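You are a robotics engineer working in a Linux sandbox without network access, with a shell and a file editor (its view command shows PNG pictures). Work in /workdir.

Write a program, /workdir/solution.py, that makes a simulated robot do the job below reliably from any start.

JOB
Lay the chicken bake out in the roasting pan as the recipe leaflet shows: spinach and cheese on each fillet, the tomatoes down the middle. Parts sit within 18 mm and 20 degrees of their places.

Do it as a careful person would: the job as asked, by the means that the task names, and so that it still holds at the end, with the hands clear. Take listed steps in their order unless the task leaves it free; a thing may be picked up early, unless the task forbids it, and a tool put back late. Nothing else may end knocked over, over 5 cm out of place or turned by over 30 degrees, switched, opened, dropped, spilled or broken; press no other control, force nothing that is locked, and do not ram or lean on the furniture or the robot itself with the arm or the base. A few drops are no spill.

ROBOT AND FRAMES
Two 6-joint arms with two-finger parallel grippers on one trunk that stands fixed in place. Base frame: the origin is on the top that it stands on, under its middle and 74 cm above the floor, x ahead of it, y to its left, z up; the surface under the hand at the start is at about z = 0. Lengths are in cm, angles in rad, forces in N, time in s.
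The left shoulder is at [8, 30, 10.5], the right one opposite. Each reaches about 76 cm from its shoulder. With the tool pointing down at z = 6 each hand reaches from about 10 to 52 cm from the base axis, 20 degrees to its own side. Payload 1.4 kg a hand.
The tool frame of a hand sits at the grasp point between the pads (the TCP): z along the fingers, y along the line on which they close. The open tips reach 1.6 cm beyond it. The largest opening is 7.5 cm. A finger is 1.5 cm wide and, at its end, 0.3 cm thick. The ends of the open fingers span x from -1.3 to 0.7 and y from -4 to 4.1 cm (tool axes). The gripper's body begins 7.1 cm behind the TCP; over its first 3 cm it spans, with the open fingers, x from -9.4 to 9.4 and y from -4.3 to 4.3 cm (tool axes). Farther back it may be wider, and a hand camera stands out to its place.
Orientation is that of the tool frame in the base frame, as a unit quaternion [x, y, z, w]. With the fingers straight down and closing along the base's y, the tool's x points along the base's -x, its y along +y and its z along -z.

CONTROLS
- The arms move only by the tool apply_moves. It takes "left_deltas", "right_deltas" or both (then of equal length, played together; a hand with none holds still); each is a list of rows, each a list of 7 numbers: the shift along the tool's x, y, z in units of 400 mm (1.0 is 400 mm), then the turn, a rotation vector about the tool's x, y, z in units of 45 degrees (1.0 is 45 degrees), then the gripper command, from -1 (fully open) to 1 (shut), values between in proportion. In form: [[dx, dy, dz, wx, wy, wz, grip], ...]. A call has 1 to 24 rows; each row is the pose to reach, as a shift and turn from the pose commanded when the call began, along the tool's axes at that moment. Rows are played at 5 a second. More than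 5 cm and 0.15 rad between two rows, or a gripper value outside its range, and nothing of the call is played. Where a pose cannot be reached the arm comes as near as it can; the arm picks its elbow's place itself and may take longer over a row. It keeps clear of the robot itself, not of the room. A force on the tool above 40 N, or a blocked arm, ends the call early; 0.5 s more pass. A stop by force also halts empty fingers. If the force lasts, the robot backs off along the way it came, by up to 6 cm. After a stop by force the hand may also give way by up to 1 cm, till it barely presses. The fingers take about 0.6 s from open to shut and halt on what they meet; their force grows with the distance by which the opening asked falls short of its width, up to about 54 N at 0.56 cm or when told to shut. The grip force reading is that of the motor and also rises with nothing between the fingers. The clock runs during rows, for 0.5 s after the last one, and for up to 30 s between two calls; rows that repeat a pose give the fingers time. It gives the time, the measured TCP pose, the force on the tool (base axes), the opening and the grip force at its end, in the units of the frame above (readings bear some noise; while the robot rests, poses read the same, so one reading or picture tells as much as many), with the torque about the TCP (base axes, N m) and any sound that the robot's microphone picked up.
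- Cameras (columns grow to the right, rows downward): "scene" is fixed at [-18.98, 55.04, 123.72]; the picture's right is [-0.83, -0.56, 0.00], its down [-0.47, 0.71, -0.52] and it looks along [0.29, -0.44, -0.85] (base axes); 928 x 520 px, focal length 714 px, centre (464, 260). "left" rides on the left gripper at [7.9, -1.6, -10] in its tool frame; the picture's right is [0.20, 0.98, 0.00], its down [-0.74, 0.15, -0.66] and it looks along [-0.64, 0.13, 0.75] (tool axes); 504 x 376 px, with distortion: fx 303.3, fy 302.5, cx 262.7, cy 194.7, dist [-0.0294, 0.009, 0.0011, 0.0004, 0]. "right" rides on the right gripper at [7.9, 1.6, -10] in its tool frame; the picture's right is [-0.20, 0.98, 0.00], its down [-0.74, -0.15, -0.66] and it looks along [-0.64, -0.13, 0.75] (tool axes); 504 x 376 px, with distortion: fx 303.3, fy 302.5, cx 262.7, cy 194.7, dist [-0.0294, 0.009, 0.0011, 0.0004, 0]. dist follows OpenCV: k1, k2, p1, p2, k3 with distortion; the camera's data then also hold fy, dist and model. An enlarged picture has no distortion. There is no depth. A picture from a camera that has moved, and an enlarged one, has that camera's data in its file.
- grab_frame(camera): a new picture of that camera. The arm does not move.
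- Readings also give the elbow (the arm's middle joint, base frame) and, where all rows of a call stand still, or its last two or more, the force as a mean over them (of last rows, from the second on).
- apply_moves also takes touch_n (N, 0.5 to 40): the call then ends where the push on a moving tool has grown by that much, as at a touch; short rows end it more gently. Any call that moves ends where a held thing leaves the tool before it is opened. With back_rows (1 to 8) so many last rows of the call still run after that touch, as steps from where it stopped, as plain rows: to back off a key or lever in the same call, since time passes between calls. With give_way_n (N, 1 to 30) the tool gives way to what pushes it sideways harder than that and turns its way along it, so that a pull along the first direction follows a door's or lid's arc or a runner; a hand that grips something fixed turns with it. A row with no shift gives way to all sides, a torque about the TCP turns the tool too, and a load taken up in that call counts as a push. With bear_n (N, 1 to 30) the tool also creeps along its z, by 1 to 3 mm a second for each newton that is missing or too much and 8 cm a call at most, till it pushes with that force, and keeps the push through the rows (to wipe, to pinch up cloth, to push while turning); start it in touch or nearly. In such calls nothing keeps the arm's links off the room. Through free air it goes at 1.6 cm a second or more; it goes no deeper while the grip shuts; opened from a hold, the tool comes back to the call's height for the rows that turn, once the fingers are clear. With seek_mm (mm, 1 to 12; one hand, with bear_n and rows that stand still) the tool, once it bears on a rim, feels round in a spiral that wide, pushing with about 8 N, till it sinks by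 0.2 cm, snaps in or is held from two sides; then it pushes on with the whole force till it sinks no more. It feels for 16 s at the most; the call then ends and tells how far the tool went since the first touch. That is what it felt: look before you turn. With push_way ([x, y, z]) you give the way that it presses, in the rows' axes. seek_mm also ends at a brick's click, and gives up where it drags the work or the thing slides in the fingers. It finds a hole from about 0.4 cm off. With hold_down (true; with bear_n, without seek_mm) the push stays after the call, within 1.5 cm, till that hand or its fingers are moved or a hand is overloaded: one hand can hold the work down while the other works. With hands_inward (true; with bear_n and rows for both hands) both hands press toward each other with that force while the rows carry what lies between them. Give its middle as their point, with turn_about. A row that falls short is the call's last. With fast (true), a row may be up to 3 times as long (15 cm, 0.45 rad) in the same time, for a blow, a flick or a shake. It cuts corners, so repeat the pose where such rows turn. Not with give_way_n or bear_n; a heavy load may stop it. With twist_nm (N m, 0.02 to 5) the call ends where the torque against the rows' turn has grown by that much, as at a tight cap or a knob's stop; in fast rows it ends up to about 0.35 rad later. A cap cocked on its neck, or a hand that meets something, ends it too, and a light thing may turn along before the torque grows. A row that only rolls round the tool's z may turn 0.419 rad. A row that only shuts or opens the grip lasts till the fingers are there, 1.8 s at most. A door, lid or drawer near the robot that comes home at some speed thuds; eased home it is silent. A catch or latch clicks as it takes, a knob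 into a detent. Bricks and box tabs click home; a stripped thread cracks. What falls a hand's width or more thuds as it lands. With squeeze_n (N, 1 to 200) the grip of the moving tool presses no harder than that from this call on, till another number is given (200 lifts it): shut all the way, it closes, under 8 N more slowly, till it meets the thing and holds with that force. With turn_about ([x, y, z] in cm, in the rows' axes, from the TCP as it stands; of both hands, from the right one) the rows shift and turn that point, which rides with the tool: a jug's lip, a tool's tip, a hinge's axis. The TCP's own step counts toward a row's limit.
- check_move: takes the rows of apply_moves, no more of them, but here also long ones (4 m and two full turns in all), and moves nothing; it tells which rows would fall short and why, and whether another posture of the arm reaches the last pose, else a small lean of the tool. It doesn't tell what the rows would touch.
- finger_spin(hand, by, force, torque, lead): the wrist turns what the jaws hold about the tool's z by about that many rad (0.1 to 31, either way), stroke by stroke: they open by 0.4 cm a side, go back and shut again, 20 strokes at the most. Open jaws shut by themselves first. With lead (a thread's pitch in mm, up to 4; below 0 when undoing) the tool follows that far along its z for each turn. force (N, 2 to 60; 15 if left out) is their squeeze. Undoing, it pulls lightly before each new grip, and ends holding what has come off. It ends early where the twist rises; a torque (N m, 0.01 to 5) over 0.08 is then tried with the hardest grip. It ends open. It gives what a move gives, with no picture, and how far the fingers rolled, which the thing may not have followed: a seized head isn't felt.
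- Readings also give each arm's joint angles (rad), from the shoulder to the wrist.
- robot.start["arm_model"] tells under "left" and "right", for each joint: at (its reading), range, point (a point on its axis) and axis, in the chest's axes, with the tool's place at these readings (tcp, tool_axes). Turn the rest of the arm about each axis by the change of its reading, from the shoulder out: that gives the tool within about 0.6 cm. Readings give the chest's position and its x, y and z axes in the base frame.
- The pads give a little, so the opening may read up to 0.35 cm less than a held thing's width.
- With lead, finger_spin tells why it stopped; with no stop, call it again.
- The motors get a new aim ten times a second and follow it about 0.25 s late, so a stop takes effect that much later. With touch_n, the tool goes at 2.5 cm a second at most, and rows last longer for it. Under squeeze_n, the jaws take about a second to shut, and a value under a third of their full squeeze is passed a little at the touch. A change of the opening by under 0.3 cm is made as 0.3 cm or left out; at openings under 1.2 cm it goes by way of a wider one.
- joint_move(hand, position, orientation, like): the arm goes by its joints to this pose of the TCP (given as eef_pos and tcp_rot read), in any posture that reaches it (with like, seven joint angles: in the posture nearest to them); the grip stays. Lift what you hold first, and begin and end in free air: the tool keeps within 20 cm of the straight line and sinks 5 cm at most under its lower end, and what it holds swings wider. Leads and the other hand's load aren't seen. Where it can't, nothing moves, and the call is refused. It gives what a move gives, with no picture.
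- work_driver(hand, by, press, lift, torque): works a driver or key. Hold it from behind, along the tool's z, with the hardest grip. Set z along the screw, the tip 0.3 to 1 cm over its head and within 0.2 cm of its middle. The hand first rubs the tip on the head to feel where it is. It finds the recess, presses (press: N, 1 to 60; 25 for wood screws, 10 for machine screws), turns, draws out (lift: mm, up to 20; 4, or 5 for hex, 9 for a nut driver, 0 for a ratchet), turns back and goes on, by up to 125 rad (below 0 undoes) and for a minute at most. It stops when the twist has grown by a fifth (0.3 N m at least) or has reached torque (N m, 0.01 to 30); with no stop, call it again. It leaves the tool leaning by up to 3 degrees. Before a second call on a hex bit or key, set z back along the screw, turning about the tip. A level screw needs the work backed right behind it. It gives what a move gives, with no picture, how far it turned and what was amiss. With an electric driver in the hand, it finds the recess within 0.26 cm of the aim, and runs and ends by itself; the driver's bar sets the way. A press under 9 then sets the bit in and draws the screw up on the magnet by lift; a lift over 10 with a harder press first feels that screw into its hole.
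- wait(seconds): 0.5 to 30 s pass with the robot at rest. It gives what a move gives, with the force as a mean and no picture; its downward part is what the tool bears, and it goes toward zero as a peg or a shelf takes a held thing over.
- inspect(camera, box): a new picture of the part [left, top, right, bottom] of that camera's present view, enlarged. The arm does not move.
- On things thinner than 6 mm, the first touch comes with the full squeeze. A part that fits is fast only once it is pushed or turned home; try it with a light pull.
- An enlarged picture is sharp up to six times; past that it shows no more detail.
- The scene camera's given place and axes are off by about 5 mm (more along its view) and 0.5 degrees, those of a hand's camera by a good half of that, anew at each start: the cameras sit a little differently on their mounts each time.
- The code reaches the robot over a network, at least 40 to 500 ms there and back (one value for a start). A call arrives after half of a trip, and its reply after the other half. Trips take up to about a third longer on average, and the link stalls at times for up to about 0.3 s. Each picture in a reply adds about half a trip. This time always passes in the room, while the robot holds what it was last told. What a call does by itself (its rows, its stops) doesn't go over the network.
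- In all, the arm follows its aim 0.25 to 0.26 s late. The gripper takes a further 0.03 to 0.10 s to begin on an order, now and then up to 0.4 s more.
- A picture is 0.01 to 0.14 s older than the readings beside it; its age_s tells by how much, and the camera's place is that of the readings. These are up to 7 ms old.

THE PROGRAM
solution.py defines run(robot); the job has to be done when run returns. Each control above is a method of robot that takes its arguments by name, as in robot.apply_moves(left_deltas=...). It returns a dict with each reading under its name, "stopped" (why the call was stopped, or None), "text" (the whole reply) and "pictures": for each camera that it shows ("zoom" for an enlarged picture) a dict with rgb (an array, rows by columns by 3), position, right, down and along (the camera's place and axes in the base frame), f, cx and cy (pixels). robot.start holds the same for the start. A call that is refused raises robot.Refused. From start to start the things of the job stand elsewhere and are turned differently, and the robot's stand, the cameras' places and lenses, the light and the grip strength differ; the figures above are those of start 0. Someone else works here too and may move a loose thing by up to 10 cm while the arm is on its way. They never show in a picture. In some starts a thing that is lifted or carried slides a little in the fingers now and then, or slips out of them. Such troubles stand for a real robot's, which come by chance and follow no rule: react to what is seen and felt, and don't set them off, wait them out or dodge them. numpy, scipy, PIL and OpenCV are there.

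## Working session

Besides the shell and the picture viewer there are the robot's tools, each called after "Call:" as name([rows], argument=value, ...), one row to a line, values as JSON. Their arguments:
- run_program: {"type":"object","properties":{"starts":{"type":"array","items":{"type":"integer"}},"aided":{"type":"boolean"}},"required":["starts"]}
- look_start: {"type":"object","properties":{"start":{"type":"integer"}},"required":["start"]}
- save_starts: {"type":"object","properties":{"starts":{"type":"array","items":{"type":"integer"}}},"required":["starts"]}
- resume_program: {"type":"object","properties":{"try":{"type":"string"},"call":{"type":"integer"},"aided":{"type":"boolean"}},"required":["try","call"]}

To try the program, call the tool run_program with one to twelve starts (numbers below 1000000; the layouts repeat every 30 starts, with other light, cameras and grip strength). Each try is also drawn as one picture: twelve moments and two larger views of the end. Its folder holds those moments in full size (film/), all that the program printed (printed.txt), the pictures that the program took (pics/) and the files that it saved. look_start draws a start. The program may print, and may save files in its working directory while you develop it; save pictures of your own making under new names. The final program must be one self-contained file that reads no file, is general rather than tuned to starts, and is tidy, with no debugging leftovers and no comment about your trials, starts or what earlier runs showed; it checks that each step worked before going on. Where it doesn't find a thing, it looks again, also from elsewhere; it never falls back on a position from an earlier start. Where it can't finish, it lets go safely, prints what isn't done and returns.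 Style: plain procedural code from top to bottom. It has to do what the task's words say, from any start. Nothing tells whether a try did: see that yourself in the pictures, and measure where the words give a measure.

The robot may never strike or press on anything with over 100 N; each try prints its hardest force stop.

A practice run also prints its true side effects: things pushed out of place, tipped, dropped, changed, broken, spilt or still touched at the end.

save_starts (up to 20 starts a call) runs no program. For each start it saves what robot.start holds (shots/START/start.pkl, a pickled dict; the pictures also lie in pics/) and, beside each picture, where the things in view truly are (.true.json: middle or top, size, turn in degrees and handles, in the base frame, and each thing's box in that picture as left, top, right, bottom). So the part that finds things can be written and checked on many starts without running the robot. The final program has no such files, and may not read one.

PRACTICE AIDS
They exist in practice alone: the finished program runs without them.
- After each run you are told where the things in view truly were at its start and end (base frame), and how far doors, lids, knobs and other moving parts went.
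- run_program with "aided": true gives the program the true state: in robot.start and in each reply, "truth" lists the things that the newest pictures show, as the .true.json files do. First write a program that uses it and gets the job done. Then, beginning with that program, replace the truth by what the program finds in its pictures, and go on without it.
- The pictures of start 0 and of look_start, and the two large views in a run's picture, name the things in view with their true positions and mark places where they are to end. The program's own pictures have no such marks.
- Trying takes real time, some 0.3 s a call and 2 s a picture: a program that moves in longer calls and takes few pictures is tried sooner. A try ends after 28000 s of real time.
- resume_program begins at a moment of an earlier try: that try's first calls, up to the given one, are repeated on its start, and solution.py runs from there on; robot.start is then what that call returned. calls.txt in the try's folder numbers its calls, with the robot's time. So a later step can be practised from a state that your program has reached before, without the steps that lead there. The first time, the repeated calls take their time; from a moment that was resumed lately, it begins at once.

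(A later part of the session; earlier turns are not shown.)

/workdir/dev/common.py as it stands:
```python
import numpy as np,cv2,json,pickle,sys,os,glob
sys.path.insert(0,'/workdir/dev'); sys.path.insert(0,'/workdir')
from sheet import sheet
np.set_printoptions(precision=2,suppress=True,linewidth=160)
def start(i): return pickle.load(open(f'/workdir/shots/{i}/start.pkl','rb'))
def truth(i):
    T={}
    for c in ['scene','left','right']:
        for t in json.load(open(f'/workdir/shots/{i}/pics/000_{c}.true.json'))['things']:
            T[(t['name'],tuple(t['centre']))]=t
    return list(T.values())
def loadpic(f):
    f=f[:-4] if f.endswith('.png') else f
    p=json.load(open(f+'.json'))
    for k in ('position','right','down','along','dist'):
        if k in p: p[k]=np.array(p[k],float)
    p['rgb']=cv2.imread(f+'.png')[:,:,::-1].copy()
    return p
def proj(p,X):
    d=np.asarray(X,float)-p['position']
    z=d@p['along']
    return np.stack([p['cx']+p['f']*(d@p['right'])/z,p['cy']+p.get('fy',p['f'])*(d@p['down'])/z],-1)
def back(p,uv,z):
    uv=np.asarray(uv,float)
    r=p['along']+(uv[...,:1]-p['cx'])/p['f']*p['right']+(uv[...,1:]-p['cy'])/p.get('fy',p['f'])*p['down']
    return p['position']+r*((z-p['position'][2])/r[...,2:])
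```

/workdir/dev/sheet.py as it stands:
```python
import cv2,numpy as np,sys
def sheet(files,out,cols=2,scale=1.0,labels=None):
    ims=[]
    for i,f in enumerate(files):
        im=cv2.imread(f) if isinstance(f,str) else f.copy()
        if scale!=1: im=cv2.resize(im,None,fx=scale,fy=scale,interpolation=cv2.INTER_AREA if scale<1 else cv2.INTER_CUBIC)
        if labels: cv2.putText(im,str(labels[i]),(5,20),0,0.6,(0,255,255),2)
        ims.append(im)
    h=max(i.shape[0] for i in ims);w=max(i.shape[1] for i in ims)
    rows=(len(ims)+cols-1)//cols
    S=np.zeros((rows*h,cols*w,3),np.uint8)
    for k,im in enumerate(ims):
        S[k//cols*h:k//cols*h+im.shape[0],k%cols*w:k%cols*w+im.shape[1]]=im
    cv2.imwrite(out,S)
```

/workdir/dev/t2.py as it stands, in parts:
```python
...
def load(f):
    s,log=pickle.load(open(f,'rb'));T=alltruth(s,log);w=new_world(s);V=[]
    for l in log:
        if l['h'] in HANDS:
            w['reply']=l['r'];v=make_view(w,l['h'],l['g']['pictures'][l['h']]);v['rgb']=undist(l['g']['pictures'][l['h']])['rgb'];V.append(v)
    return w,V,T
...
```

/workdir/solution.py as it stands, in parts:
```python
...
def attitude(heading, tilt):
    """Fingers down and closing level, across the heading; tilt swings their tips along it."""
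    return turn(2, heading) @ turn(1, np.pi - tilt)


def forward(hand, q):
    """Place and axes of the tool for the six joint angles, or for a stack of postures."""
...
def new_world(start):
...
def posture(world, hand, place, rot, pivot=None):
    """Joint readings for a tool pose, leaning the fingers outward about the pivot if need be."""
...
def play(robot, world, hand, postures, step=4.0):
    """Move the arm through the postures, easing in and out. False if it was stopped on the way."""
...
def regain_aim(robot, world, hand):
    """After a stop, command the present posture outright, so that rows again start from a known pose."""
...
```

```bash
cd /workdir && cat dev/rp.py dev/moves.py; cat > dev/txt.py <<'E'
import sys,pickle,numpy as np
sys.path.insert(0,'/workdir')
import solution as S
np.set_printoptions(precision=2,suppress=True,linewidth=200)
st,log=pickle.load(open(f'runs/{sys.argv[1]}/log.pkl','rb'))
for n in range(int(sys.argv[2]),int(sys.argv[3])+1):
    k,kw,r=log[n-1]
    print('---',n,k,{a:(len(b) if isinstance(b,list) else b) for a,b in kw.items()})
    print(r['text'] if len(sys.argv)>4 else [l for l in r['text'].split('\n') if not l.startswith(('left','right','chest'))])
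E
python dev/txt.py 012_start0 428 430 full; head -c 1500 runs/012_start0/calls.txt; ls runs/012_start0
```

```text
from common import *
import solution as S
from solution import *
NM={'raw chicken fillet':'fillet','spinach portion':'spinach','mozzarella round':'mozzarella','cheddar round':'cheddar','red cherry tomato':'red tomato','yellow cherry tomato':'yellow tomato','foil-lined roasting pan':'pan','steel tray':'topping tray','white tray':'fillet tray'}
def tpose(t): return np.r_[t['centre'][:2],t['foot_top_z'][0],np.radians(t['yaw'])*(NM[t['name']] in VESSELS+['fillet'])]
def loadlog(d):
    s,log=pickle.load(open(f'/workdir/runs/{d}/log.pkl','rb'))
    for k,kw,r in log:
        for p in r.get('pictures',{}).values(): p['rgb']=cv2.imdecode(p['rgb'],1)
    return s,log
def views_of(s,log):
    w=new_world(s)
    for n,(k,kw,r) in enumerate(log):
        if k=='grab_frame':
            h=kw['camera'];v=make_view(w,h,r['pictures'][h]);v.update(n=n+1,truth=r.get('truth'),pic=r['pictures'][h],reply=w['reply']);yield v
        elif 'left_eef_pos' in r: w['reply']=r
from rp import *
s,log=pickle.load(open(f'/workdir/runs/{sys.argv[1]}/log.pkl','rb'));a,b=int(sys.argv[2]),int(sys.argv[3]);name=sys.argv[4]
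for n,(k,kw,r) in enumerate(log):
    if a<=n+1<=b:
        h=kw.get('camera') or ('left' if 'left_deltas' in kw else 'right' if 'right_deltas' in kw else h)
        print(n+1,k[:5],r.get('time_s'),r.get(h+'_eef_pos'),r.get(h+'_finger_gap'),r.get(h+'_wrist_force'),[t['centre'] for t in r.get('truth',[]) if name in t['name']])
--- 428 wait {'seconds': 0.5}
time_s: 783.5
left_eef_pos: [19.67, 51.33, 17.69]
left_tcp_rot: [-0.477, 0.871, 0.057, 0.106]
left_wrist_force: [-0.4, -1.1, 0.5]
left_mean force: [0.14, -0.08, -0.09]
left_ft_torque: [0.02, 0.0, 0.01]
left_finger_gap: 7.48
left_grasp_force: 0.1
left_joint angles: [-1.002, -0.105, 0.0, 1.705, 1.302, 1.569, 0.0]
left_elbow: [5.6, 29.28, 36.8]
right_eef_pos: [22.25, -30.51, 4.11]
right_tcp_rot: [0.004, 1.0, 0.002, 0.019]
right_wrist_force: [0.1, -0.4, 1.5]
right_mean force: [0.05, -0.33, 1.41]
right_ft_torque: [0.01, 0.06, 0.0]
right_finger_gap: 6.0
right_grasp_force: 0.2
right_joint angles: [-0.031, -0.239, 0.0, 2.367, 0.976, 1.567, -0.023]
right_elbow: [1.81, -29.91, 36.18]
chest position: [-0.02, -0.0, 10.49]
chest axes: [[1.0, 0.0, 0.0], [0.0, 1.0, 0.0], [0.0, 0.0, 1.0]]
--- 429 apply_moves {'right_deltas': 4, 'squeeze_n': 4.0}
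time_s: 785.0
left_eef_pos: [19.67, 51.33, 17.69]
left_tcp_rot: [-0.477, 0.871, 0.057, 0.106]
left_wrist_force: [0.4, 0.6, 0.2]
left_mean force: [-0.26, -0.13, -0.01]
left_ft_torque: [0.03, 0.02, 0.0]
left_finger_gap: 7.48
left_grasp_force: 0.0
left_joint angles: [-1.002, -0.105, 0.0, 1.705, 1.302, 1.569, 0.0]
left_elbow: [5.6, 29.28, 36.8]
right_eef_pos: [22.24, -30.51, 4.1]
right_tcp_rot: [0.004, 1.0, 0.002, 0.019]
right_wrist_force: [-0.1, 0.6, 1.6]
right_mean force: [-0.44, -0.22, 1.81]
right_ft_torque: [-0.02, 0.08, -0.04]
right_finger_gap: 6.0
right_grasp_force: 0.0
right_joint angles: [-0.031, -0.239, 0.0, 2.367, 0.976, 1.567, -0.023]
right_elbow: [1.81, -29.91, 36.18]
right joints allow a turn about the tool's z of: [2.269, 0.0]
chest position: [-0.02, -0.0, 10.49]
chest axes: [[1.0, 0.0, 0.0], [0.0, 1.0, 0.0], [0.0, 0.0, 1.0]]
--- 430 apply_moves {'right_deltas': 9, 'squeeze_n': 4.0}
time_s: 787.5
left_eef_pos: [19.67, 51.33, 17.69]
left_tcp_rot: [-0.477, 0.871, 0.057, 0.106]
left_wrist_force: [-0.3, 0.5, -0.8]
left_ft_torque: [-0.02, -0.03, 0.01]
left_finger_gap: 7.48
left_grasp_force: 0.0
left_joint angles: [-1.002, -0.105, 0.0, 1.705, 1.302, 1.569, 0.0]
left_elbow: [5.6, 29.28, 36.8]
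right_eef_pos: [22.52, -30.53, 10.02]
right_tcp_rot: [0.003, 1.0, 0.002, 0.022]
right_wrist_force: [-0.1, -0.4, -1.9]
right_ft_torque: [-0.02, -0.05, -0.04]
right_finger_gap: 6.0
right_grasp_force: 0.0
right_joint angles: [-0.03, -0.279, 0.0, 2.155, 1.222, 1.567, -0.023]
right_elbow: [0.69, -29.81, 35.89]
right joints allow a turn about the tool's z of: [2.269, -2.269]
chest position: [-0.02, -0.0, 10.49]
chest axes: [[1.0, 0.0, 0.0], [0.0, 1.0, 0.0], [0.0, 0.0, 1.0]]
1 1.9 s apply_moves
2 3.6 s apply_moves
3 4.8 s wait
4 5.0 s grab_frame
5 7.5 s apply_moves
6 8.7 s wait
7 9.0 s grab_frame
8 11.5 s apply_moves
9 12.8 s wait
10 13.0 s grab_frame
11 15.5 s apply_moves
12 16.7 s wait
13 17.0 s grab_frame
14 20.4 s apply_moves
15 23.8 s apply_moves
16 25.0 s wait
17 26.3 s wait
18 26.5 s grab_frame
19 28.8 s apply_moves
20 30.0 s wait
21 30.2 s grab_frame
22 32.5 s apply_moves
23 33.8 s wait
24 34.0 s grab_frame
25 36.2 s apply_moves
26 37.5 s wait
27 37.7 s grab_frame
28 40.0 s apply_moves
29 41.2 s wait
30 42.5 s wait
31 42.7 s grab_frame
32 45.0 s apply_moves
33 46.2 s wait
34 46.5 s grab_frame
35 51.8 s apply_moves
36 57.0 s apply_moves
37 58.2 s wait
38 59.4 s wait
39 59.6 s grab_frame
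40 62.2 s apply_moves
41 63.5 s wait
42 63.7 s grab_frame
43 66.2 s apply_moves
44 67.4 s wait
45 67.6 s grab_frame
46 70.2 s apply_moves
47 71.5 s wait
48 71.7 s grab_frame
49 74.2 s apply_moves
50 75.4 s wait
51 75.7 s grab_frame
52 78.2 s apply_moves
53 79.4 s wait
54 80.6 s wait
55 80.8 s grab_frame
56 86.1 s apply_moves
57 88.1 s apply_moves
58 89.9 s apply_moves
59 91.2 s wait
60 91.4 s grab_frame
61 93.9 s apply_moves
62 95.1 s wait
63 95.4 s grab_frame
64 97.9 s apply_moves
65 99.1 s wait
66 99.3 s grab_frame
67 101.8 s apply_moves
68 103.1 s wait
69 103.3 s grab_frame
70 106.8 s apply_moves
71 110.1 s apply_moves
72 111.4 s wait
73 112.6 s wait
74 112.8 s grab_frame
75 115.2 s apply_moves
76 116.4 s wait
77 116.6 s grab_frame
78 118.9 s apply_movescalls.txt
film
film.png
log.pkl
pics
printed.txt
solution.py
trace.txt
```

```bash
cd /workdir; grep -rl check_move dev src_v1 runs/*/solution.py | head; ls runs; cat dev/build.sh; python - <<'E'
import pickle
st,log=pickle.load(open('runs/012_start0/log.pkl','rb'))
print(st.keys()); import pprint; pprint.pprint(st['arm_model']['right'],width=200)
E
```

```text
002_start1
003_start16
004_start16
005_start10
005_start14
005_start4
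005_start9
006_start0
006_start13
006_start17
006_start2
006_start5
006_start9
007_start10
007_start12
007_start13
007_start16
007_start2
007_start4
007_start9
008_start16
009_start16
010_start16
011_start16
012_start0
012_start2
012_start4
012_start9
#!/bin/sh
cd /workdir
if [ "$1" = final ]; then cat src/[a-e]_*.py > solution.py; else cat src/[a-e]_*.py dev/debug.py > solution.py; fi
python -c "import solution"
dict_keys(['stopped', 'text', 'time_s', 'left_eef_pos', 'left_tcp_rot', 'left_wrist_force', 'left_ft_torque', 'left_finger_gap', 'left_grasp_force', 'left_joint angles', 'left_elbow', 'right_eef_pos', 'right_tcp_rot', 'right_wrist_force', 'right_ft_torque', 'right_finger_gap', 'right_grasp_force', 'right_joint angles', 'right_elbow', 'chest position', 'chest axes', 'truth', 'pictures', 'arm_model'])
{'at': [0.00401, 0.43267, 0.0, 1.27304, 1.4296, 1.5619, 0.01257],
 'axis': [[0.0, 0.0, 1.0], [-0.0041, 1.0, 0.0], [0.0, 0.0, 0.0], [-0.0041, 1.0, 0.0], [-0.0041, 1.0, 0.0], [-1.0, -0.0041, -0.0064], [0.0063, 0.0089, -0.9999]],
 'point': [[6.0, -30.0, -4.09], [8.0, -29.99, 0.0], [8.0, -29.99, 0.0], [19.07, -29.94, 23.97], [44.15, -29.84, 26.63], [48.15, -29.83, 19.25], [44.22, -29.81, 15.7]],
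 'range': [[-2.58309, 3.01942], [-1.53589, 2.05949], [0.0, 0.0], [0.03491, 3.05433], [-1.53589, 1.53589], [0.03491, 3.10669], [-2.05949, 2.05949]],
 'slides': [False, False, False, False, False, False, False],
 'tcp': [39.9, -29.66, 2.57],
 'tool_axes': [[-0.9999, 0.0086, -0.0063], [0.0085, 0.9999, 0.009], [0.0063, 0.0089, -0.9999]]}
```

```bash
cd /workdir && f(){ grep -v "None \['stops so far[^]]*\]$" runs/012_start$1/trace.txt; }; echo == 4; f 4 | cut -c1-250 | grep -v '^  put\|^  pick True\|lower True' | head -50
```

```text
== 4
SURVEY call 110 n 16 pan 37.0 14.1 0.0 -86 (14/0); fille 34.2 46.3 -0.0 -76 (9/0); toppi 37.4 -17.4 -0.1 -90 (19/0); fille 39.7 52.3 0.4 10 (5/0); fille 28.7 40.3 0.4 -169 (2/0); fille 41.9 43.6 0.4 -162 (7/0); fille 26.5 49.0 0.4 18 (3/0); red t 34.
LEG call 110 t 160.8 fillet [26.52 48.95  0.41  0.32] -> [41.97 20.97  0.4  -1.49] left tilt 0 rise 0.3 ('fillet', (-6.5, 5.5))
LEG call 137 t 227.1 fillet [39.71 52.3   0.42  0.17] -> [32.    7.17  0.4  -1.5 ] left tilt 0 rise 0.3 ('fillet', (6.5, -5.5))
LEG call 164 t 274.5 fillet [28.75 40.31  0.4   3.33] -> [42.96  8.    0.4  -1.5 ] left tilt -20 rise 0.9 ('fillet', (6.5, 5.5))
LEG call 192 t 322.8 fillet [41.94 43.65  0.38  3.46] -> [31.   20.12  0.4  -1.49] left tilt 0 rise 0.3 ('fillet', (-6.5, -5.5))
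LEG call 219 t 369.3 red tomato [ 34.03 -24.7    0.38  -0.  ] -> [ 25.91 -16.44   0.4   -1.57] right tilt 0 rise 0.3 RELAY
LEG call 245 t 417.2 red tomato [ 25.93 -16.59   0.41  -1.57] -> [36.25 23.93  0.4  -1.49] left tilt -10 rise 0.3 ('red tomato', (-9.9, 0))
  !! call 265 apply_moves stopped in row 16 (left hand): the held thing left the tool; the commanded pose is now the measured one ['stopped in row 16 (left hand): the held thing left the tool; the commanded pose is now the measured one']
  LOOK call 268 gone [] new [('red tomato', array([36.63,  7.51,  0.39,  0.  ]), '[0.  0.1 1. ]')] stale False []
LEG call 271 t 471.6 red tomato [36.64  7.5   0.39  0.  ] -> [36.25 23.91  0.4  -1.5 ] left tilt 0 rise 0.3 ('red tomato', (-9.9, 0))
LEG call 306 t 527.1 yellow tomato [ 40.73 -24.65   0.39  -0.  ] -> [36.74 17.32  0.4  -1.5 ] right tilt -15 rise 0.3 ('yellow tomato', (-3.3, 0))
LEG call 337 t 584.2 yellow tomato [ 47.4  -24.64   0.38   0.  ] -> [37.22 10.74  0.4  -1.5 ] right tilt 15 rise 0.3 ('yellow tomato', (3.3, 0))
LEG call 365 t 634.4 red tomato [ 26.31 -27.06   0.38   0.  ] -> [37.71  4.16  0.4  -1.5 ] right tilt 5 rise 0.9 ('red tomato', (9.9, 0))
LEG call 393 t 680.7 spinach [ 27.34 -10.28   0.42  -0.  ] -> [41.97 20.94  2.58 -1.5 ] left tilt 0 rise 0.3 ('spinach', (-6.5, 5.5))
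LEG call 423 t 742.6 spinach [ 34.03 -10.28   0.42  -0.  ] -> [32.    7.13  2.72 -1.5 ] right tilt 5 rise 0.3 ('spinach', (6.5, -5.5))
LEG call 452 t 792.0 spinach [ 40.74 -10.26   0.36  -0.  ] -> [42.77  8.17  2.63 -1.5 ] right tilt -10 rise 0.3 ('spinach', (6.5, 5.5))
LEG call 479 t 837.0 spinach [ 47.4  -10.3    0.37  -0.  ] -> [30.9  20.16  2.67 -1.5 ] right tilt 25 rise 0.3 ('spinach', (-6.5, -5.5))
LEG call 506 t 883.2 mozzarella [ 40.66 -17.64   0.37   0.  ] -> [42.07 21.08  4.11 -1.5 ] left tilt 30 rise 0.3 ('mozzarella', (-6.5, 5.5))
LEG call 539 t 947.0 mozzarella [ 47.39 -17.66   0.35  -0.  ] -> [32.15  7.13  4.39 -1.5 ] right tilt 0 rise 0.3 ('mozzarella', (6.5, -5.5))
LEG call 572 t 1011.0 cheddar [ 13.63 -17.63   0.04  -0.  ] -> [42.86  7.96  4.13 -1.5 ] left tilt 0 rise 0.3 ('cheddar', (6.5, 5.5))
  lower False calls 2 miss [0.17 0.19 1.51] aim dz -1.60 force [1.5, -3.2, 8.6] gap 6.1 q [-1.48  0.85  1.03  1.29 -0.03  1.86]
  LOOK call 591 gone [] new [] stale True []
  pick False gap 5.98 seen 1 err [0.  0.1 0.1]
SURVEY call 705 n 16 pan 36.9 14.0 0.1 -86 (14/0); fille 34.1 46.2 -0.1 -76 (9/0); toppi 37.3 -17.5 -0.1 -90 (19/0); chedd 33.8 -19.7 0.4 (13/0); fille 42.0 20.9 0.5 -86 (8/0); fille 32.1 7.1 0.6 -86 (9/0); fille 42.7 8.3 0.4 -87 (10/0); fille 30.9 2
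LEG call 705 t 1227.5 cheddar [ 13.62 -17.75   0.01   0.  ] -> [42.92  7.89  3.99 -1.5 ] left tilt 0 rise 0.3 ('cheddar', (6.5, 5.5))
  lower False calls 2 miss [0.24 0.17 1.61] aim dz -2.83 force [1.3, -1.4, 7.4] gap 6.1 q [-1.48  0.86  1.07  1.26 -0.03  1.86]
  LOOK call 721 gone [] new [('cheddar', array([ 13.51, -17.66,   0.01,  -0.  ]), '[-0.1  0.   0. ]')] stale False []
  pick False gap 5.98 seen 1 err [ 0. -0.  0.]
LEG call 721 t 1276.9 cheddar [ 13.51 -17.66   0.01  -0.  ] -> [42.92  7.89  3.98 -1.5 ] left tilt 0 rise 0.3 ('cheddar', (6.5, 5.5))
  lower False calls 2 miss [0.2  0.46 1.58] aim dz -1.28 force [1.7, -3.8, 5.1] gap 6.1 q [-1.49  0.78  1.15  1.19 -0.03  1.85]
  LOOK call 735 gone [] new [] stale True []
  pick False gap 5.98 seen 1 err [-0.1  0.1  0. ]
SURVEY call 848 n 16 pan 36.9 14.0 0.0 -86 (14/0); fille 34.1 46.2 -0.1 -76 (8/0); toppi 37.4 -17.5 -0.2 -90 (20/0); chedd 33.8 -19.7 0.4 (13/0); fille 42.0 20.9 0.5 -86 (9/0); fille 32.1 7.2 0.6 -86 (10/0); fille 42.7 8.3 0.4 -86 (6/0); fille 30.9 2
LEG call 848 t 1469.7 cheddar [ 13.63 -17.75   0.01   0.  ] -> [42.96  7.92  3.97 -1.5 ] left tilt 0 rise 0.3 ('cheddar', (6.5, 5.5))
  lower False calls 2 miss [-0.01  0.62  1.75] aim dz -1.57 force [2.3, -4.0, 7.6] gap 6.1 q [-1.49  0.8   1.11  1.22 -0.03  1.85]
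  LOOK call 864 gone [] new [] stale True []
  pick False gap 6.19 seen 1 err [ 0. -0.  0.]
SURVEY call 976 n 16 pan 36.9 14.0 0.0 -86 (13/0); fille 34.1 46.2 -0.1 -76 (10/0); toppi 37.4 -17.5 -0.2 -90 (16/0); chedd 33.8 -19.7 0.4 (11/0); fille 42.0 20.9 0.5 -85 (7/0); fille 32.1 7.1 0.6 -86 (10/0); fille 42.7 8.3 0.4 -87 (8/0); fille 30.9 
LEG call 976 t 1688.9 cheddar [ 13.63 -17.76   0.02   0.  ] -> [42.96  7.89  3.99 -1.49] left tilt 0 rise 0.3 ('cheddar', (6.5, 5.5))
  lower False calls 2 miss [0.27 1.08 1.38] aim dz -1.04 force [2.9, -3.8, 6.3] gap 6.1 q [-1.49  0.77  1.16  1.17 -0.03  1.86]
  LOOK call 994 gone [] new [] stale True []
  pick False gap 6.19 seen 1 err [ 0. -0.  0.]
SURVEY call 1105 n 16 pan 37.0 14.0 0.0 -86 (13/0); fille 34.1 46.2 -0.1 -76 (10/0); toppi 37.4 -17.5 -0.2 -90 (18/0); chedd 33.8 -19.7 0.4 (11/0); fille 42.0 20.9 0.5 -86 (8/0); fille 32.1 7.2 0.6 -86 (10/0); fille 42.8 8.3 0.5 -87 (7/0); fille 30.9
LEG call 1105 t 1906.1 cheddar [ 13.66 -17.75   0.     0.  ] -> [42.97  7.89  3.98 -1.49] left tilt 0 rise 0.3 ('cheddar', (6.5, 5.5))
  lower False calls 6 miss [4.8  3.81 0.05] aim dz 3.78 force [2.8, 0.2, 14.2] gap 6.1 q [-1.77  0.78  1.05  1.03  0.12  2.06]
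  LOOK call 1126 gone [] new [] stale True []
  pick False gap 6.19 seen 0 err [ 0.1 -0.   0. ]
SURVEY call 1236 n 16 pan 37.0 14.0 0.0 -86 (11/0); fille 34.1 46.3 -0.1 -76 (3/0); toppi 37.4 -17.5 -0.2 -90 (21/0); chedd 33.8 -19.8 0.4 (11/0); fille 42.0 20.9 0.5 -85 (2/0); fille 32.1 7.1 0.6 -86 (13/0); fille 42.7 8.3 0.5 -86 (7/0); fille 30.9 
LEG call 1236 t 2117.7 cheddar [ 13.61 -17.78   0.01  -0.  ] -> [42.95  7.89  3.93 -1.5 ] left tilt 0 rise 0.3 ('cheddar', (6.5, 5.5))
  lower False calls 6 miss [7.13 2.96 0.19] aim dz -0.60 force [5.1, 8.7, 27.1] gap 6.1 q [-1.81  0.38  1.8   0.89 -0.    2.06]
```

View /workdir/runs/012_start4/film.png

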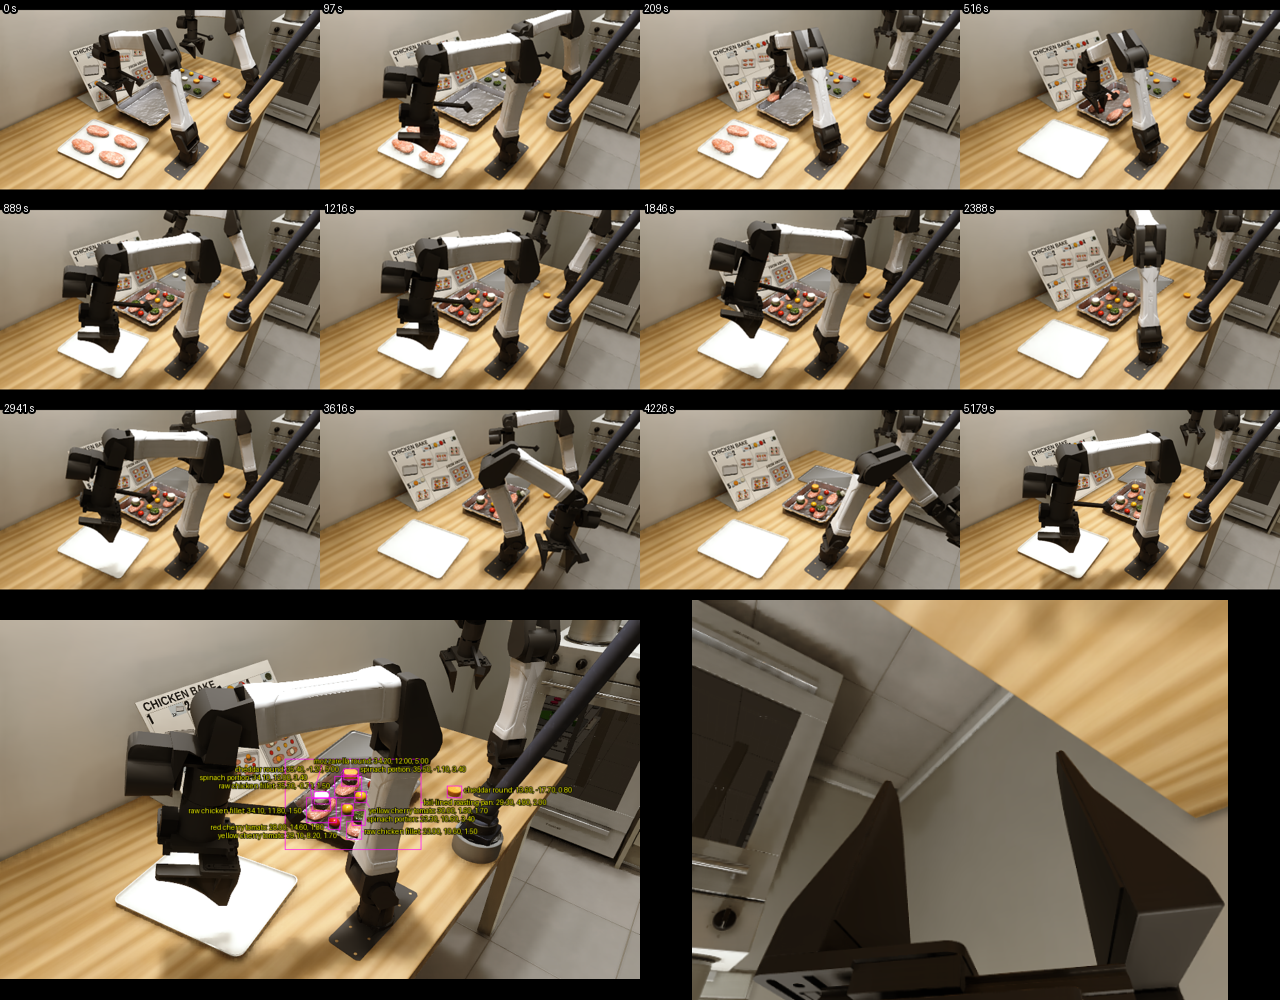

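```bash
cd /workdir && f(){ grep -v "None \['stops so far[^]]*\]$" runs/012_start$1/trace.txt; }; echo == 4; f 4 | cut -c1-230 | grep -v '^  put\|^  pick True\|lower True\|^SURVEY\|pick False' | sed -n '41,85p'; ls runs/012_start4/film
```

```text
== 4
  !! call 1451 apply_moves stopped in row 8 (left hand): the force on the tool passed its limit at 47 N (the readings are from after the stop) (hand on the robot's body); the commanded pose is now the measured one ['stops so far: 
LEG call 1513 t 2551.9 cheddar [ 13.72 -17.81   0.01   0.  ] -> [31.08 20.01  3.94 -1.49] left tilt 0 rise 0.3 ('cheddar', (-6.5, -5.5))
  lower False calls 2 miss [0.11 0.02 1.65] aim dz -1.81 force [2.1, -1.7, 6.4] gap 6.1 q [-1.48  0.87  1.01  1.31 -0.03  1.86]
  LOOK call 1531 gone [] new [] stale True []
LEG call 1642 t 2772.1 cheddar [ 13.65 -17.74   0.01  -0.  ] -> [31.12 20.07  3.99 -1.5 ] left tilt 0 rise 0.3 ('cheddar', (-6.5, -5.5))
  lower False calls 2 miss [0.09 0.13 1.6 ] aim dz -2.09 force [1.8, -0.9, 6.0] gap 6.1 q [-1.48  0.87  1.02  1.29 -0.04  1.86]
  LOOK call 1658 gone [] new [('cheddar', array([ 13.42, -17.71,   0.01,  -0.  ]), '[-0.2 -0.   0. ]')] stale False []
LEG call 1658 t 2818.2 cheddar [ 13.42 -17.71   0.01  -0.  ] -> [31.12 20.07  3.99 -1.5 ] left tilt 0 rise 0.3 ('cheddar', (-6.5, -5.5))
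  lower False calls 2 miss [-0.02  0.74  1.59] aim dz -1.28 force [1.5, -3.7, 6.0] gap 6.1 q [-1.49  0.8   1.11  1.2  -0.03  1.84]
  LOOK call 1673 gone [] new [] stale True []
LEG call 1785 t 3009.8 cheddar [ 13.66 -17.76   0.02  -0.  ] -> [31.15 20.06  3.94 -1.49] left tilt 0 rise 0.3 ('cheddar', (-6.5, -5.5))
  lower False calls 5 miss [ 1.2  -0.46  0.98] aim dz -0.82 force [1.7, 7.4, 0.3] gap 6.1 q [-1.68  0.83  1.07  1.24 -0.03  2.  ]
  LOOK call 1805 gone [] new [('cheddar', array([ 13.43, -17.78,   0.  ,  -0.  ]), '[-0.2 -0.1  0. ]')] stale False []
LEG call 1805 t 3063.9 cheddar [ 13.43 -17.78   0.    -0.  ] -> [31.15 20.06  3.94 -1.49] left tilt 0 rise 0.3 ('cheddar', (-6.5, -5.5))
  lower False calls 7 miss [ 7.33  3.21 -0.03] aim dz 3.93 force [6.1, 7.9, 9.9] gap 6.1 q [-1.92  0.72  1.12  1.1   0.25  2.06]
  LOOK call 1826 gone [] new [] stale True []
LEG call 1942 t 3260.7 cheddar [ 13.63 -17.77   0.     0.  ] -> [31.16 20.09  4.02 -1.49] left tilt 0 rise 0.3 ('cheddar', (-6.5, -5.5))
  LOOK call 1951 gone [] new [] stale True ['fillet tray']
  !! call 1971 apply_moves None ['the left forearm leant on something, up to 29 N', 'stops so far: 1, the hardest at 47 N']
LEG call 2063 t 3443.7 red tomato [26.85 12.83  0.4   0.  ] -> [28.2  14.64  0.4  -1.44] left tilt 10 rise 0.3 ('red tomato', (-9.9, 0))
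  lower False calls 18 miss [-36.05  23.74  -1.99] aim dz 37.38 force [-2.2, 0.5, -1.9] gap 3.9 q [ 2.5  -0.57  2.13  0.37 -1.53  1.71]
  LOOK call 2099 gone [] new [] stale True []
LEG call 2215 t 3684.0 red tomato [26.87 12.82  0.42 -1.42] -> [28.19 14.75  0.4  -1.44] left tilt 5 rise 0.3 ('red tomato', (-9.9, 0))
  !! call 2218 wait stopped (left hand): the force on the tool passed its limit at 40 N (the readings are from after the stop); the commanded pose is now the measured one ['stops so far: 2, the hardest at 47 N', 'stopped (left han
  !! call 2222 apply_moves stopped in row 4 (left hand): the force on the tool passed its limit at 40 N (the readings are from after the stop); the commanded pose is now the measured one ['stops so far: 3, the hardest at 47 N', 's
LEG call 2225 t 3714.3 red tomato [26.87 12.82  0.42 -1.42] -> [28.19 14.75  0.4  -1.44] left tilt 5 rise 0.3 ('red tomato', (-9.9, 0))
  lower False calls 15 miss [-63.06  12.21   7.18] aim dz 23.52 force [-0.5, -0.2, -3.4] gap 3.9 q [ 2.5  -1.52  2.26  1.54 -1.53  2.06]
  !! call 2263 apply_moves stopped in row 4 (left hand): the force on the tool passed its limit at 41 N (the readings are from after the stop); the commanded pose is now the measured one ['stops so far: 4, the hardest at 47 N', 's
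  LOOK call 2265 gone [] new [] stale True []
LEG call 2382 t 3954.1 red tomato [26.82 12.82  0.4  -0.  ] -> [28.2  14.54  0.4  -1.44] left tilt 0 rise 0.3 ('red tomato', (-9.9, 0))
  lower False calls 7 miss [-50.06  -3.73  -4.13] aim dz -0.92 force [1.8, 2.5, 1.7] gap 3.9 q [ 1.27 -0.31  2.8   0.88 -0.17 -0.31]
  LOOK call 2407 gone [] new [] stale True []
LEG call 2522 t 4166.2 red tomato [26.88 12.79  0.41  0.  ] -> [28.21 14.72  0.4  -1.44] left tilt 0 rise 0.3 ('red tomato', (-9.9, 0))
  lower False calls 14 miss [-53.15   2.41   6.31] aim dz 1.08 force [-1.8, -0.4, -2.0] gap 4.2 q [ 2.5  -0.33  2.78  1.54 -0.72  1.52]
  LOOK call 2555 gone [] new [] stale True []
LEG call 2668 t 4387.6 red tomato [27.   12.86  0.43  0.  ] -> [28.42 14.73  0.4  -1.45] left tilt 5 rise 0.3 ('red tomato', (-9.9, 0))
  !! call 2669 apply_moves stopped in row 9 (left hand): the force on the tool passed its limit at 46 N (the readings are from after the stop) (hand on the robot's body); the commanded pose is now the measured one ['stops so far: 
LEG call 2672 t 4408.4 red tomato [27.   12.86  0.43  0.  ] -> [28.42 14.73  0.4  -1.45] left tilt 5 rise 0.3 ('red tomato', (-9.9, 0))
VERDICT ['red tomato unlisted', 'spinach (6.5, -5.5) off 5.5 0', 'mozzarella (6.5, -5.5) off 7.6 0', 'cheddar (-6.5, -5.5) off 17.1 0'] worst 0.9 cm 5 deg {'survey': 20, 'leg': 37, 'relay': 1, 'nodesc': 16, 'nopick': 19, 'stop': 6
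00_0s.png
01_97s.png
02_209s.png
03_516s.png
04_889s.png
05_1216s.png
06_1846s.png
07_2388s.png
08_2941s.png
09_3616s.png
10_4226s.png
11_5179s.png
```

```bash
cd /workdir && cat > dev/exp5.py <<'E'

def run(robot):
    import time
    world = new_world(robot.start)
    hand='right'
    play(robot, world, hand, [posture(world,hand,np.array([26,-30,14.]),attitude(0,0))])
    def chk(poses):
        origin, axes = forward(hand, world['aim'][hand])
        place=np.array([p for p,r in poses]); rot=np.array([r for p,r in poses])
        rows = np.c_[(place - origin) @ axes / 40, Rotation.from_matrix(axes.T @ rot).as_rotvec() / (np.pi / 4), np.full(len(place), -0.6)]
        t=time.time(); r=robot.check_move(**{hand+'_deltas':rows.tolist()}); print(round(time.time()-t,2),[k for k in r if k!='truth'], r['text'])
    chk([(np.array([22.2,-30.5,z]),attitude(0,0)) for z in (10,8,6,5,4,3,2)])
    chk([(np.array([22.2,-30.5,2]),attitude(h,0)) for h in (1,.5,0,-.5,-1)])
    chk([(np.array([x,-30.5,2]),attitude(0,0)) for x in (26,24,22,20,18,24,26,70,30)])
    chk([(np.array([13.4,-37.3,1.5]),attitude(h,0)) for h in np.arange(-2.8,1.5,.3)])
    chk([(np.array([30,-30,5.]),attitude(0,0))])
    t=world['reply']['time_s']
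    for k in range(2):
        regain_aim(robot,world,hand); print(world['reply']['time_s']-t, world['reply']['text'][-700:], forward(hand,world['aim'][hand])[0]); t=world['reply']['time_s']
E
cat src/[a-e]_*.py dev/exp5.py > solution.py
```

```text
(no output)
```

Call:
run_program(starts=[0], aided=true)

```text
start 0: the program ran to its end; ended at 5 s after 8 calls; force stops 0; side effects: none; picture: runs/013_start0/film.png
truly, at the start (base frame, cm): foil-lined roasting pan middle [31.3, -7.6, 2.0], turned -87.0 degrees; raw chicken fillet middle [35.3, 30.3, 1.5], turned 7.0 degrees; spinach portion middle [42.3, -30.3, 1.2], turned -90.0 degrees; mozzarella round middle [42.4, -36.0, 1.2], turned -93.0 degrees; red cherry tomato middle [28.9, -44.7, 1.7], turned -90.0 degrees; raw chicken fillet middle [37.0, 21.5, 1.5], turned -165.0 degrees; spinach portion middle [35.6, -30.3, 1.2], turned -40.0 degrees; cheddar round middle [28.9, -37.7, 1.2], turned -90.0 degrees; yellow cherry tomato middle [44.6, -45.3, 1.7], turned -38.0 degrees; raw chicken fillet middle [21.9, 27.7, 1.5], turned 15.0 degrees; spinach portion middle [28.9, -30.3, 1.2], turned 10.0 degrees; yellow cherry tomato middle [33.4, -43.7, 1.7], turned 11.0 degrees; raw chicken fillet middle [23.7, 18.8, 1.5], turned -173.0 degrees; spinach portion middle [22.2, -30.3, 1.2], turned 60.0 degrees; mozzarella round middle [35.6, -37.7, 1.2], turned -90.0 degrees; steel tray middle [32.3, -37.5, 0.6], turned -90.0 degrees
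truly, at the end (base frame, cm): foil-lined roasting pan middle [31.3, -7.6, 2.0], turned -87.0 degrees; raw chicken fillet middle [35.3, 30.3, 1.5], turned 7.0 degrees; spinach portion middle [42.3, -30.3, 1.2], turned -90.0 degrees; mozzarella round middle [42.4, -36.0, 1.2], turned -93.0 degrees; red cherry tomato middle [28.9, -44.7, 1.7], turned -90.0 degrees; raw chicken fillet middle [37.0, 21.5, 1.5], turned -165.0 degrees; spinach portion middle [35.6, -30.3, 1.2], turned -40.0 degrees; cheddar round middle [28.9, -37.7, 1.2], turned -90.0 degrees; raw chicken fillet middle [21.9, 27.7, 1.5], turned 15.0 degrees; spinach portion middle [28.9, -30.3, 1.2], turned 10.0 degrees; yellow cherry tomato middle [33.4, -43.7, 1.7], turned 11.0 degrees; raw chicken fillet middle [23.7, 18.8, 1.5], turned -173.0 degrees; spinach portion middle [22.2, -30.3, 1.2], turned 60.0 degrees; mozzarella round middle [35.6, -37.7, 1.2], turned -90.0 degrees; red cherry tomato middle [22.2, -44.7, 1.7], turned -90.0 degrees; steel tray middle [32.3, -37.5, 0.6], turned -90.0 degrees
w 7 (row 7: the arm would meet the robot's body; short by 1.2 cm and 0.0 rad; no clear posture reaches the last pose from here; it does with the tool turned by [-0.262, 0.0, 0.0] rad about the base axes)
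0.25 ['stopped', 'text', 'right hand would fall short', 'pictures'] right hand would fall short: row 3, 4, 5 (row 3: the arm would meet the robot's body; short by 0.0 cm and 0.384 rad; another posture of the arm reaches the last pose)
0.46 ['stopped', 'text', 'right hand would fall short', 'pictures'] right hand would fall short: row 3, 4, 5, 6, 8, 9 (row 3: the arm would meet the robot's body; short by 0.6 cm and 0.0 rad; another posture of the arm reaches the last pose)
0.7 ['stopped', 'text', 'right hand would fall short', 'pictures'] right hand would fall short: row 1, 2, 3, 4, 5, 6, 7, 8, 9, 10, 11, 12, 13, 14, 15 (row 1: the arm would meet the robot's body; short by 7.1 cm and 1.047 rad; no clear posture reaches the last pose from here)
0.16 ['stopped', 'text', 'every row is in reach', 'pictures'] every row is in reach
2.2 4
left_eef_pos: [39.95, 29.58, 13.03]
left_tcp_rot: [-0.003, 1.0, -0.006, 0.003]
left_wrist_force: [-0.1, -0.4, -0.7]
left_ft_torque: [0.04, -0.01, -0.03]
left_finger_gap: 7.5
left_grasp_force: 0.0
left_joint angles: [0.005, 0.435, 0.0, 1.272, 1.429, 1.559, 0.012]
left_elbow: [19.09, 29.91, 34.49]
right_eef_pos: [25.84, -29.85, 14.02]
right_tcp_rot: [0.004, 1.0, 0.003, -0.003]
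right_wrist_force: [-3.1, 0.7, -1.1]
right_ft_torque: [0.04, 0.01, -0.02]
right_finger_gap: 7.5
right_grasp_force: 0.1
right_joint angles: [0.0, -0.106, 0.0, 1.868, 1.388, 1.564, 0.009]
right_elbow: [5.2, -30.01, 36.81]
chest position: [-0.02, -0.0, 10.49]
chest axes: [[1.0, 0.0, 0.0], [0.0, 1.0, 0.0], [0.0, 0.0, 1.0]] [ 26. -30.  14.]
0.8999999999999995 5.3
left_eef_pos: [39.95, 29.58, 13.03]
left_tcp_rot: [-0.003, 1.0, -0.006, 0.003]
left_wrist_force: [-0.1, 0.5, -0.9]
left_ft_torque: [0.0, -0.04, -0.04]
left_finger_gap: 7.5
left_grasp_force: 0.2
left_joint angles: [0.005, 0.435, 0.0, 1.272, 1.429, 1.559, 0.012]
left_elbow: [19.09, 29.91, 34.49]
right_eef_pos: [25.85, -29.86, 14.02]
right_tcp_rot: [0.004, 1.0, 0.003, -0.003]
right_wrist_force: [-3.0, 0.6, -1.0]
right_ft_torque: [0.04, 0.01, -0.06]
right_finger_gap: 7.5
right_grasp_force: 0.1
right_joint angles: [0.0, -0.106, 0.0, 1.866, 1.388, 1.564, 0.007]
right_elbow: [5.2, -30.01, 36.81]
chest position: [-0.02, -0.0, 10.49]
chest axes: [[1.0, 0.0, 0.0], [0.0, 1.0, 0.0], [0.0, 0.0, 1.0]] [ 26. -30.  14.]
```

```bash
cd /workdir && cat dev/common.py | head -40; ls shots | tr '\n' ' '; ls shots/0; python - <<'E'
import json,glob,numpy as np
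for s in range(20):
    T={}
    for f in glob.glob(f'shots/{s}/**/*.true.json',recursive=True):
        d=json.load(open(f))
        for t in (d if isinstance(d,list) else d.get('things',d)):
            T[t['name'],tuple(np.round(t['centre'][:2]))]=t
    out=[]
    for t in T.values():
        c=np.array(t['centre']); r=min(np.hypot(c[0]-6,c[1]-30),np.hypot(c[0]-6,c[1]+30))
        if r<18 or c[0]<17: out.append((t['name'].split()[0],*c[:2],round(r,1)))
    print(s,len(T),out)
E
```

```text
import numpy as np,cv2,json,pickle,sys,os,glob
sys.path.insert(0,'/workdir/dev'); sys.path.insert(0,'/workdir')
from sheet import sheet
np.set_printoptions(precision=2,suppress=True,linewidth=160)
def start(i): return pickle.load(open(f'/workdir/shots/{i}/start.pkl','rb'))
def truth(i):
    T={}
    for c in ['scene','left','right']:
        for t in json.load(open(f'/workdir/shots/{i}/pics/000_{c}.true.json'))['things']:
            T[(t['name'],tuple(t['centre']))]=t
    return list(T.values())
def loadpic(f):
    f=f[:-4] if f.endswith('.png') else f
    p=json.load(open(f+'.json'))
    for k in ('position','right','down','along','dist'):
        if k in p: p[k]=np.array(p[k],float)
    p['rgb']=cv2.imread(f+'.png')[:,:,::-1].copy()
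    return p
def proj(p,X):
    d=np.asarray(X,float)-p['position']
    z=d@p['along']
    return np.stack([p['cx']+p['f']*(d@p['right'])/z,p['cy']+p.get('fy',p['f'])*(d@p['down'])/z],-1)
def back(p,uv,z):
    uv=np.asarray(uv,float)
    r=p['along']+(uv[...,:1]-p['cx'])/p['f']*p['right']+(uv[...,1:]-p['cy'])/p.get('fy',p['f'])*p['down']
    return p['position']+r*((z-p['position'][2])/r[...,2:])
0 1 10 11 12 13 14 15 16 17 18 19 2 3 4 5 6 7 8 9 pics
start.pkl
0 16 [('raw', np.float64(21.9), np.float64(27.7), np.float64(16.1)), ('spinach', np.float64(22.2), np.float64(-30.3), np.float64(16.2))]
1 16 [('cheddar', np.float64(15.7), np.float64(-25.5), np.float64(10.7))]
2 16 [('cheddar', np.float64(13.4), np.float64(-37.1), np.float64(10.3))]
3 16 []
4 16 [('cheddar', np.float64(13.6), np.float64(-17.7), np.float64(14.5))]
5 16 [('cheddar', np.float64(17.8), np.float64(-29.2), np.float64(11.8))]
6 16 [('cheddar', np.float64(18.5), np.float64(-37.6), np.float64(14.6))]
7 16 [('red', np.float64(15.7), np.float64(-34.4), np.float64(10.7))]
8 16 [('cheddar', np.float64(12.1), np.float64(-15.7), np.float64(15.5))]
9 16 [('cheddar', np.float64(11.8), np.float64(-5.1), np.float64(25.6))]
10 16 [('cheddar', np.float64(16.0), np.float64(-25.7), np.float64(10.9))]
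11 16 [('cheddar', np.float64(15.1), np.float64(-28.7), np.float64(9.2))]
12 16 [('cheddar', np.float64(10.6), np.float64(-17.6), np.float64(13.2))]
13 16 []
14 16 []
15 16 [('cheddar', np.float64(11.7), np.float64(-16.0), np.float64(15.1))]
16 16 [('cheddar', np.float64(17.1), np.float64(-25.9), np.float64(11.8))]
17 16 [('cheddar', np.float64(12.2), np.float64(-13.6), np.float64(17.5))]
18 16 [('cheddar', np.float64(20.3), np.float64(-22.1), np.float64(16.3)), ('red', np.float64(17.7), np.float64(-27.8), np.float64(11.9))]
19 16 [('cheddar', np.float64(14.2), np.float64(-33.7), np.float64(9.0))]
```

```bash
cd /workdir && grep -A3 'LEG.*cheddar' runs/011_start16/trace.txt | cut -c1-220; python - <<'E'
import cv2,numpy as np
ims=[cv2.imread(f'runs/012_start4/film/{n}.png') for n in ('01_97s','04_889s','09_3616s','10_4226s')]
print(ims[0].shape)
cv2.imwrite('dev/o.png',np.vstack([np.hstack(ims[:2]),np.hstack(ims[2:])]))
E
```

```text
LEG call 656 t 1204.6 cheddar [ 33.93 -27.73   0.44   0.  ] -> [42.68 -3.22  4.05 -1.56] right tilt -5 rise 0.3 ('cheddar', (6.5, 5.5))
  descend True calls 7 miss [ 0.17 -0.02  0.02] aim dz -0.11 force [-4.1, 0.4, -0.3] gap 6.1 q [ 0.06  0.45  1.71  1.17 -0.02  0.03]
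  pick True gap 3.59 seen 1 err [ 0. -0.  0.]
  descend True calls 6 miss [-0.   -0.05  0.02] aim dz -0.10 force [-5.5, -1.4, -0.1] gap 6.1 q [ 0.47  0.74  1.1   1.38 -0.09  1.93]
--
LEG call 684 t 1255.2 cheddar [ 17.01 -25.99   0.06   0.  ] -> [31.7   9.58  4.26 -1.57] right tilt -10 rise 0.3 ('cheddar', (-6.5, -5.5))
  descend True calls 6 miss [ 0.05 -0.08  0.  ] aim dz -0.06 force [0.5, 1.4, 1.6] gap 6.1 q [-0.02 -0.13  2.44  1.09 -0.11  0.59]
  pick True gap 3.52 seen 1 err [-0.1 -0.1  0.1]
  descend True calls 9 miss [-0.01  0.06 -0.07] aim dz -0.11 force [-3.8, -4.2, -1.6] gap 6.1 q [ 0.8   0.8   1.01  1.39 -0.16  1.83]
(400, 640, 3)
```

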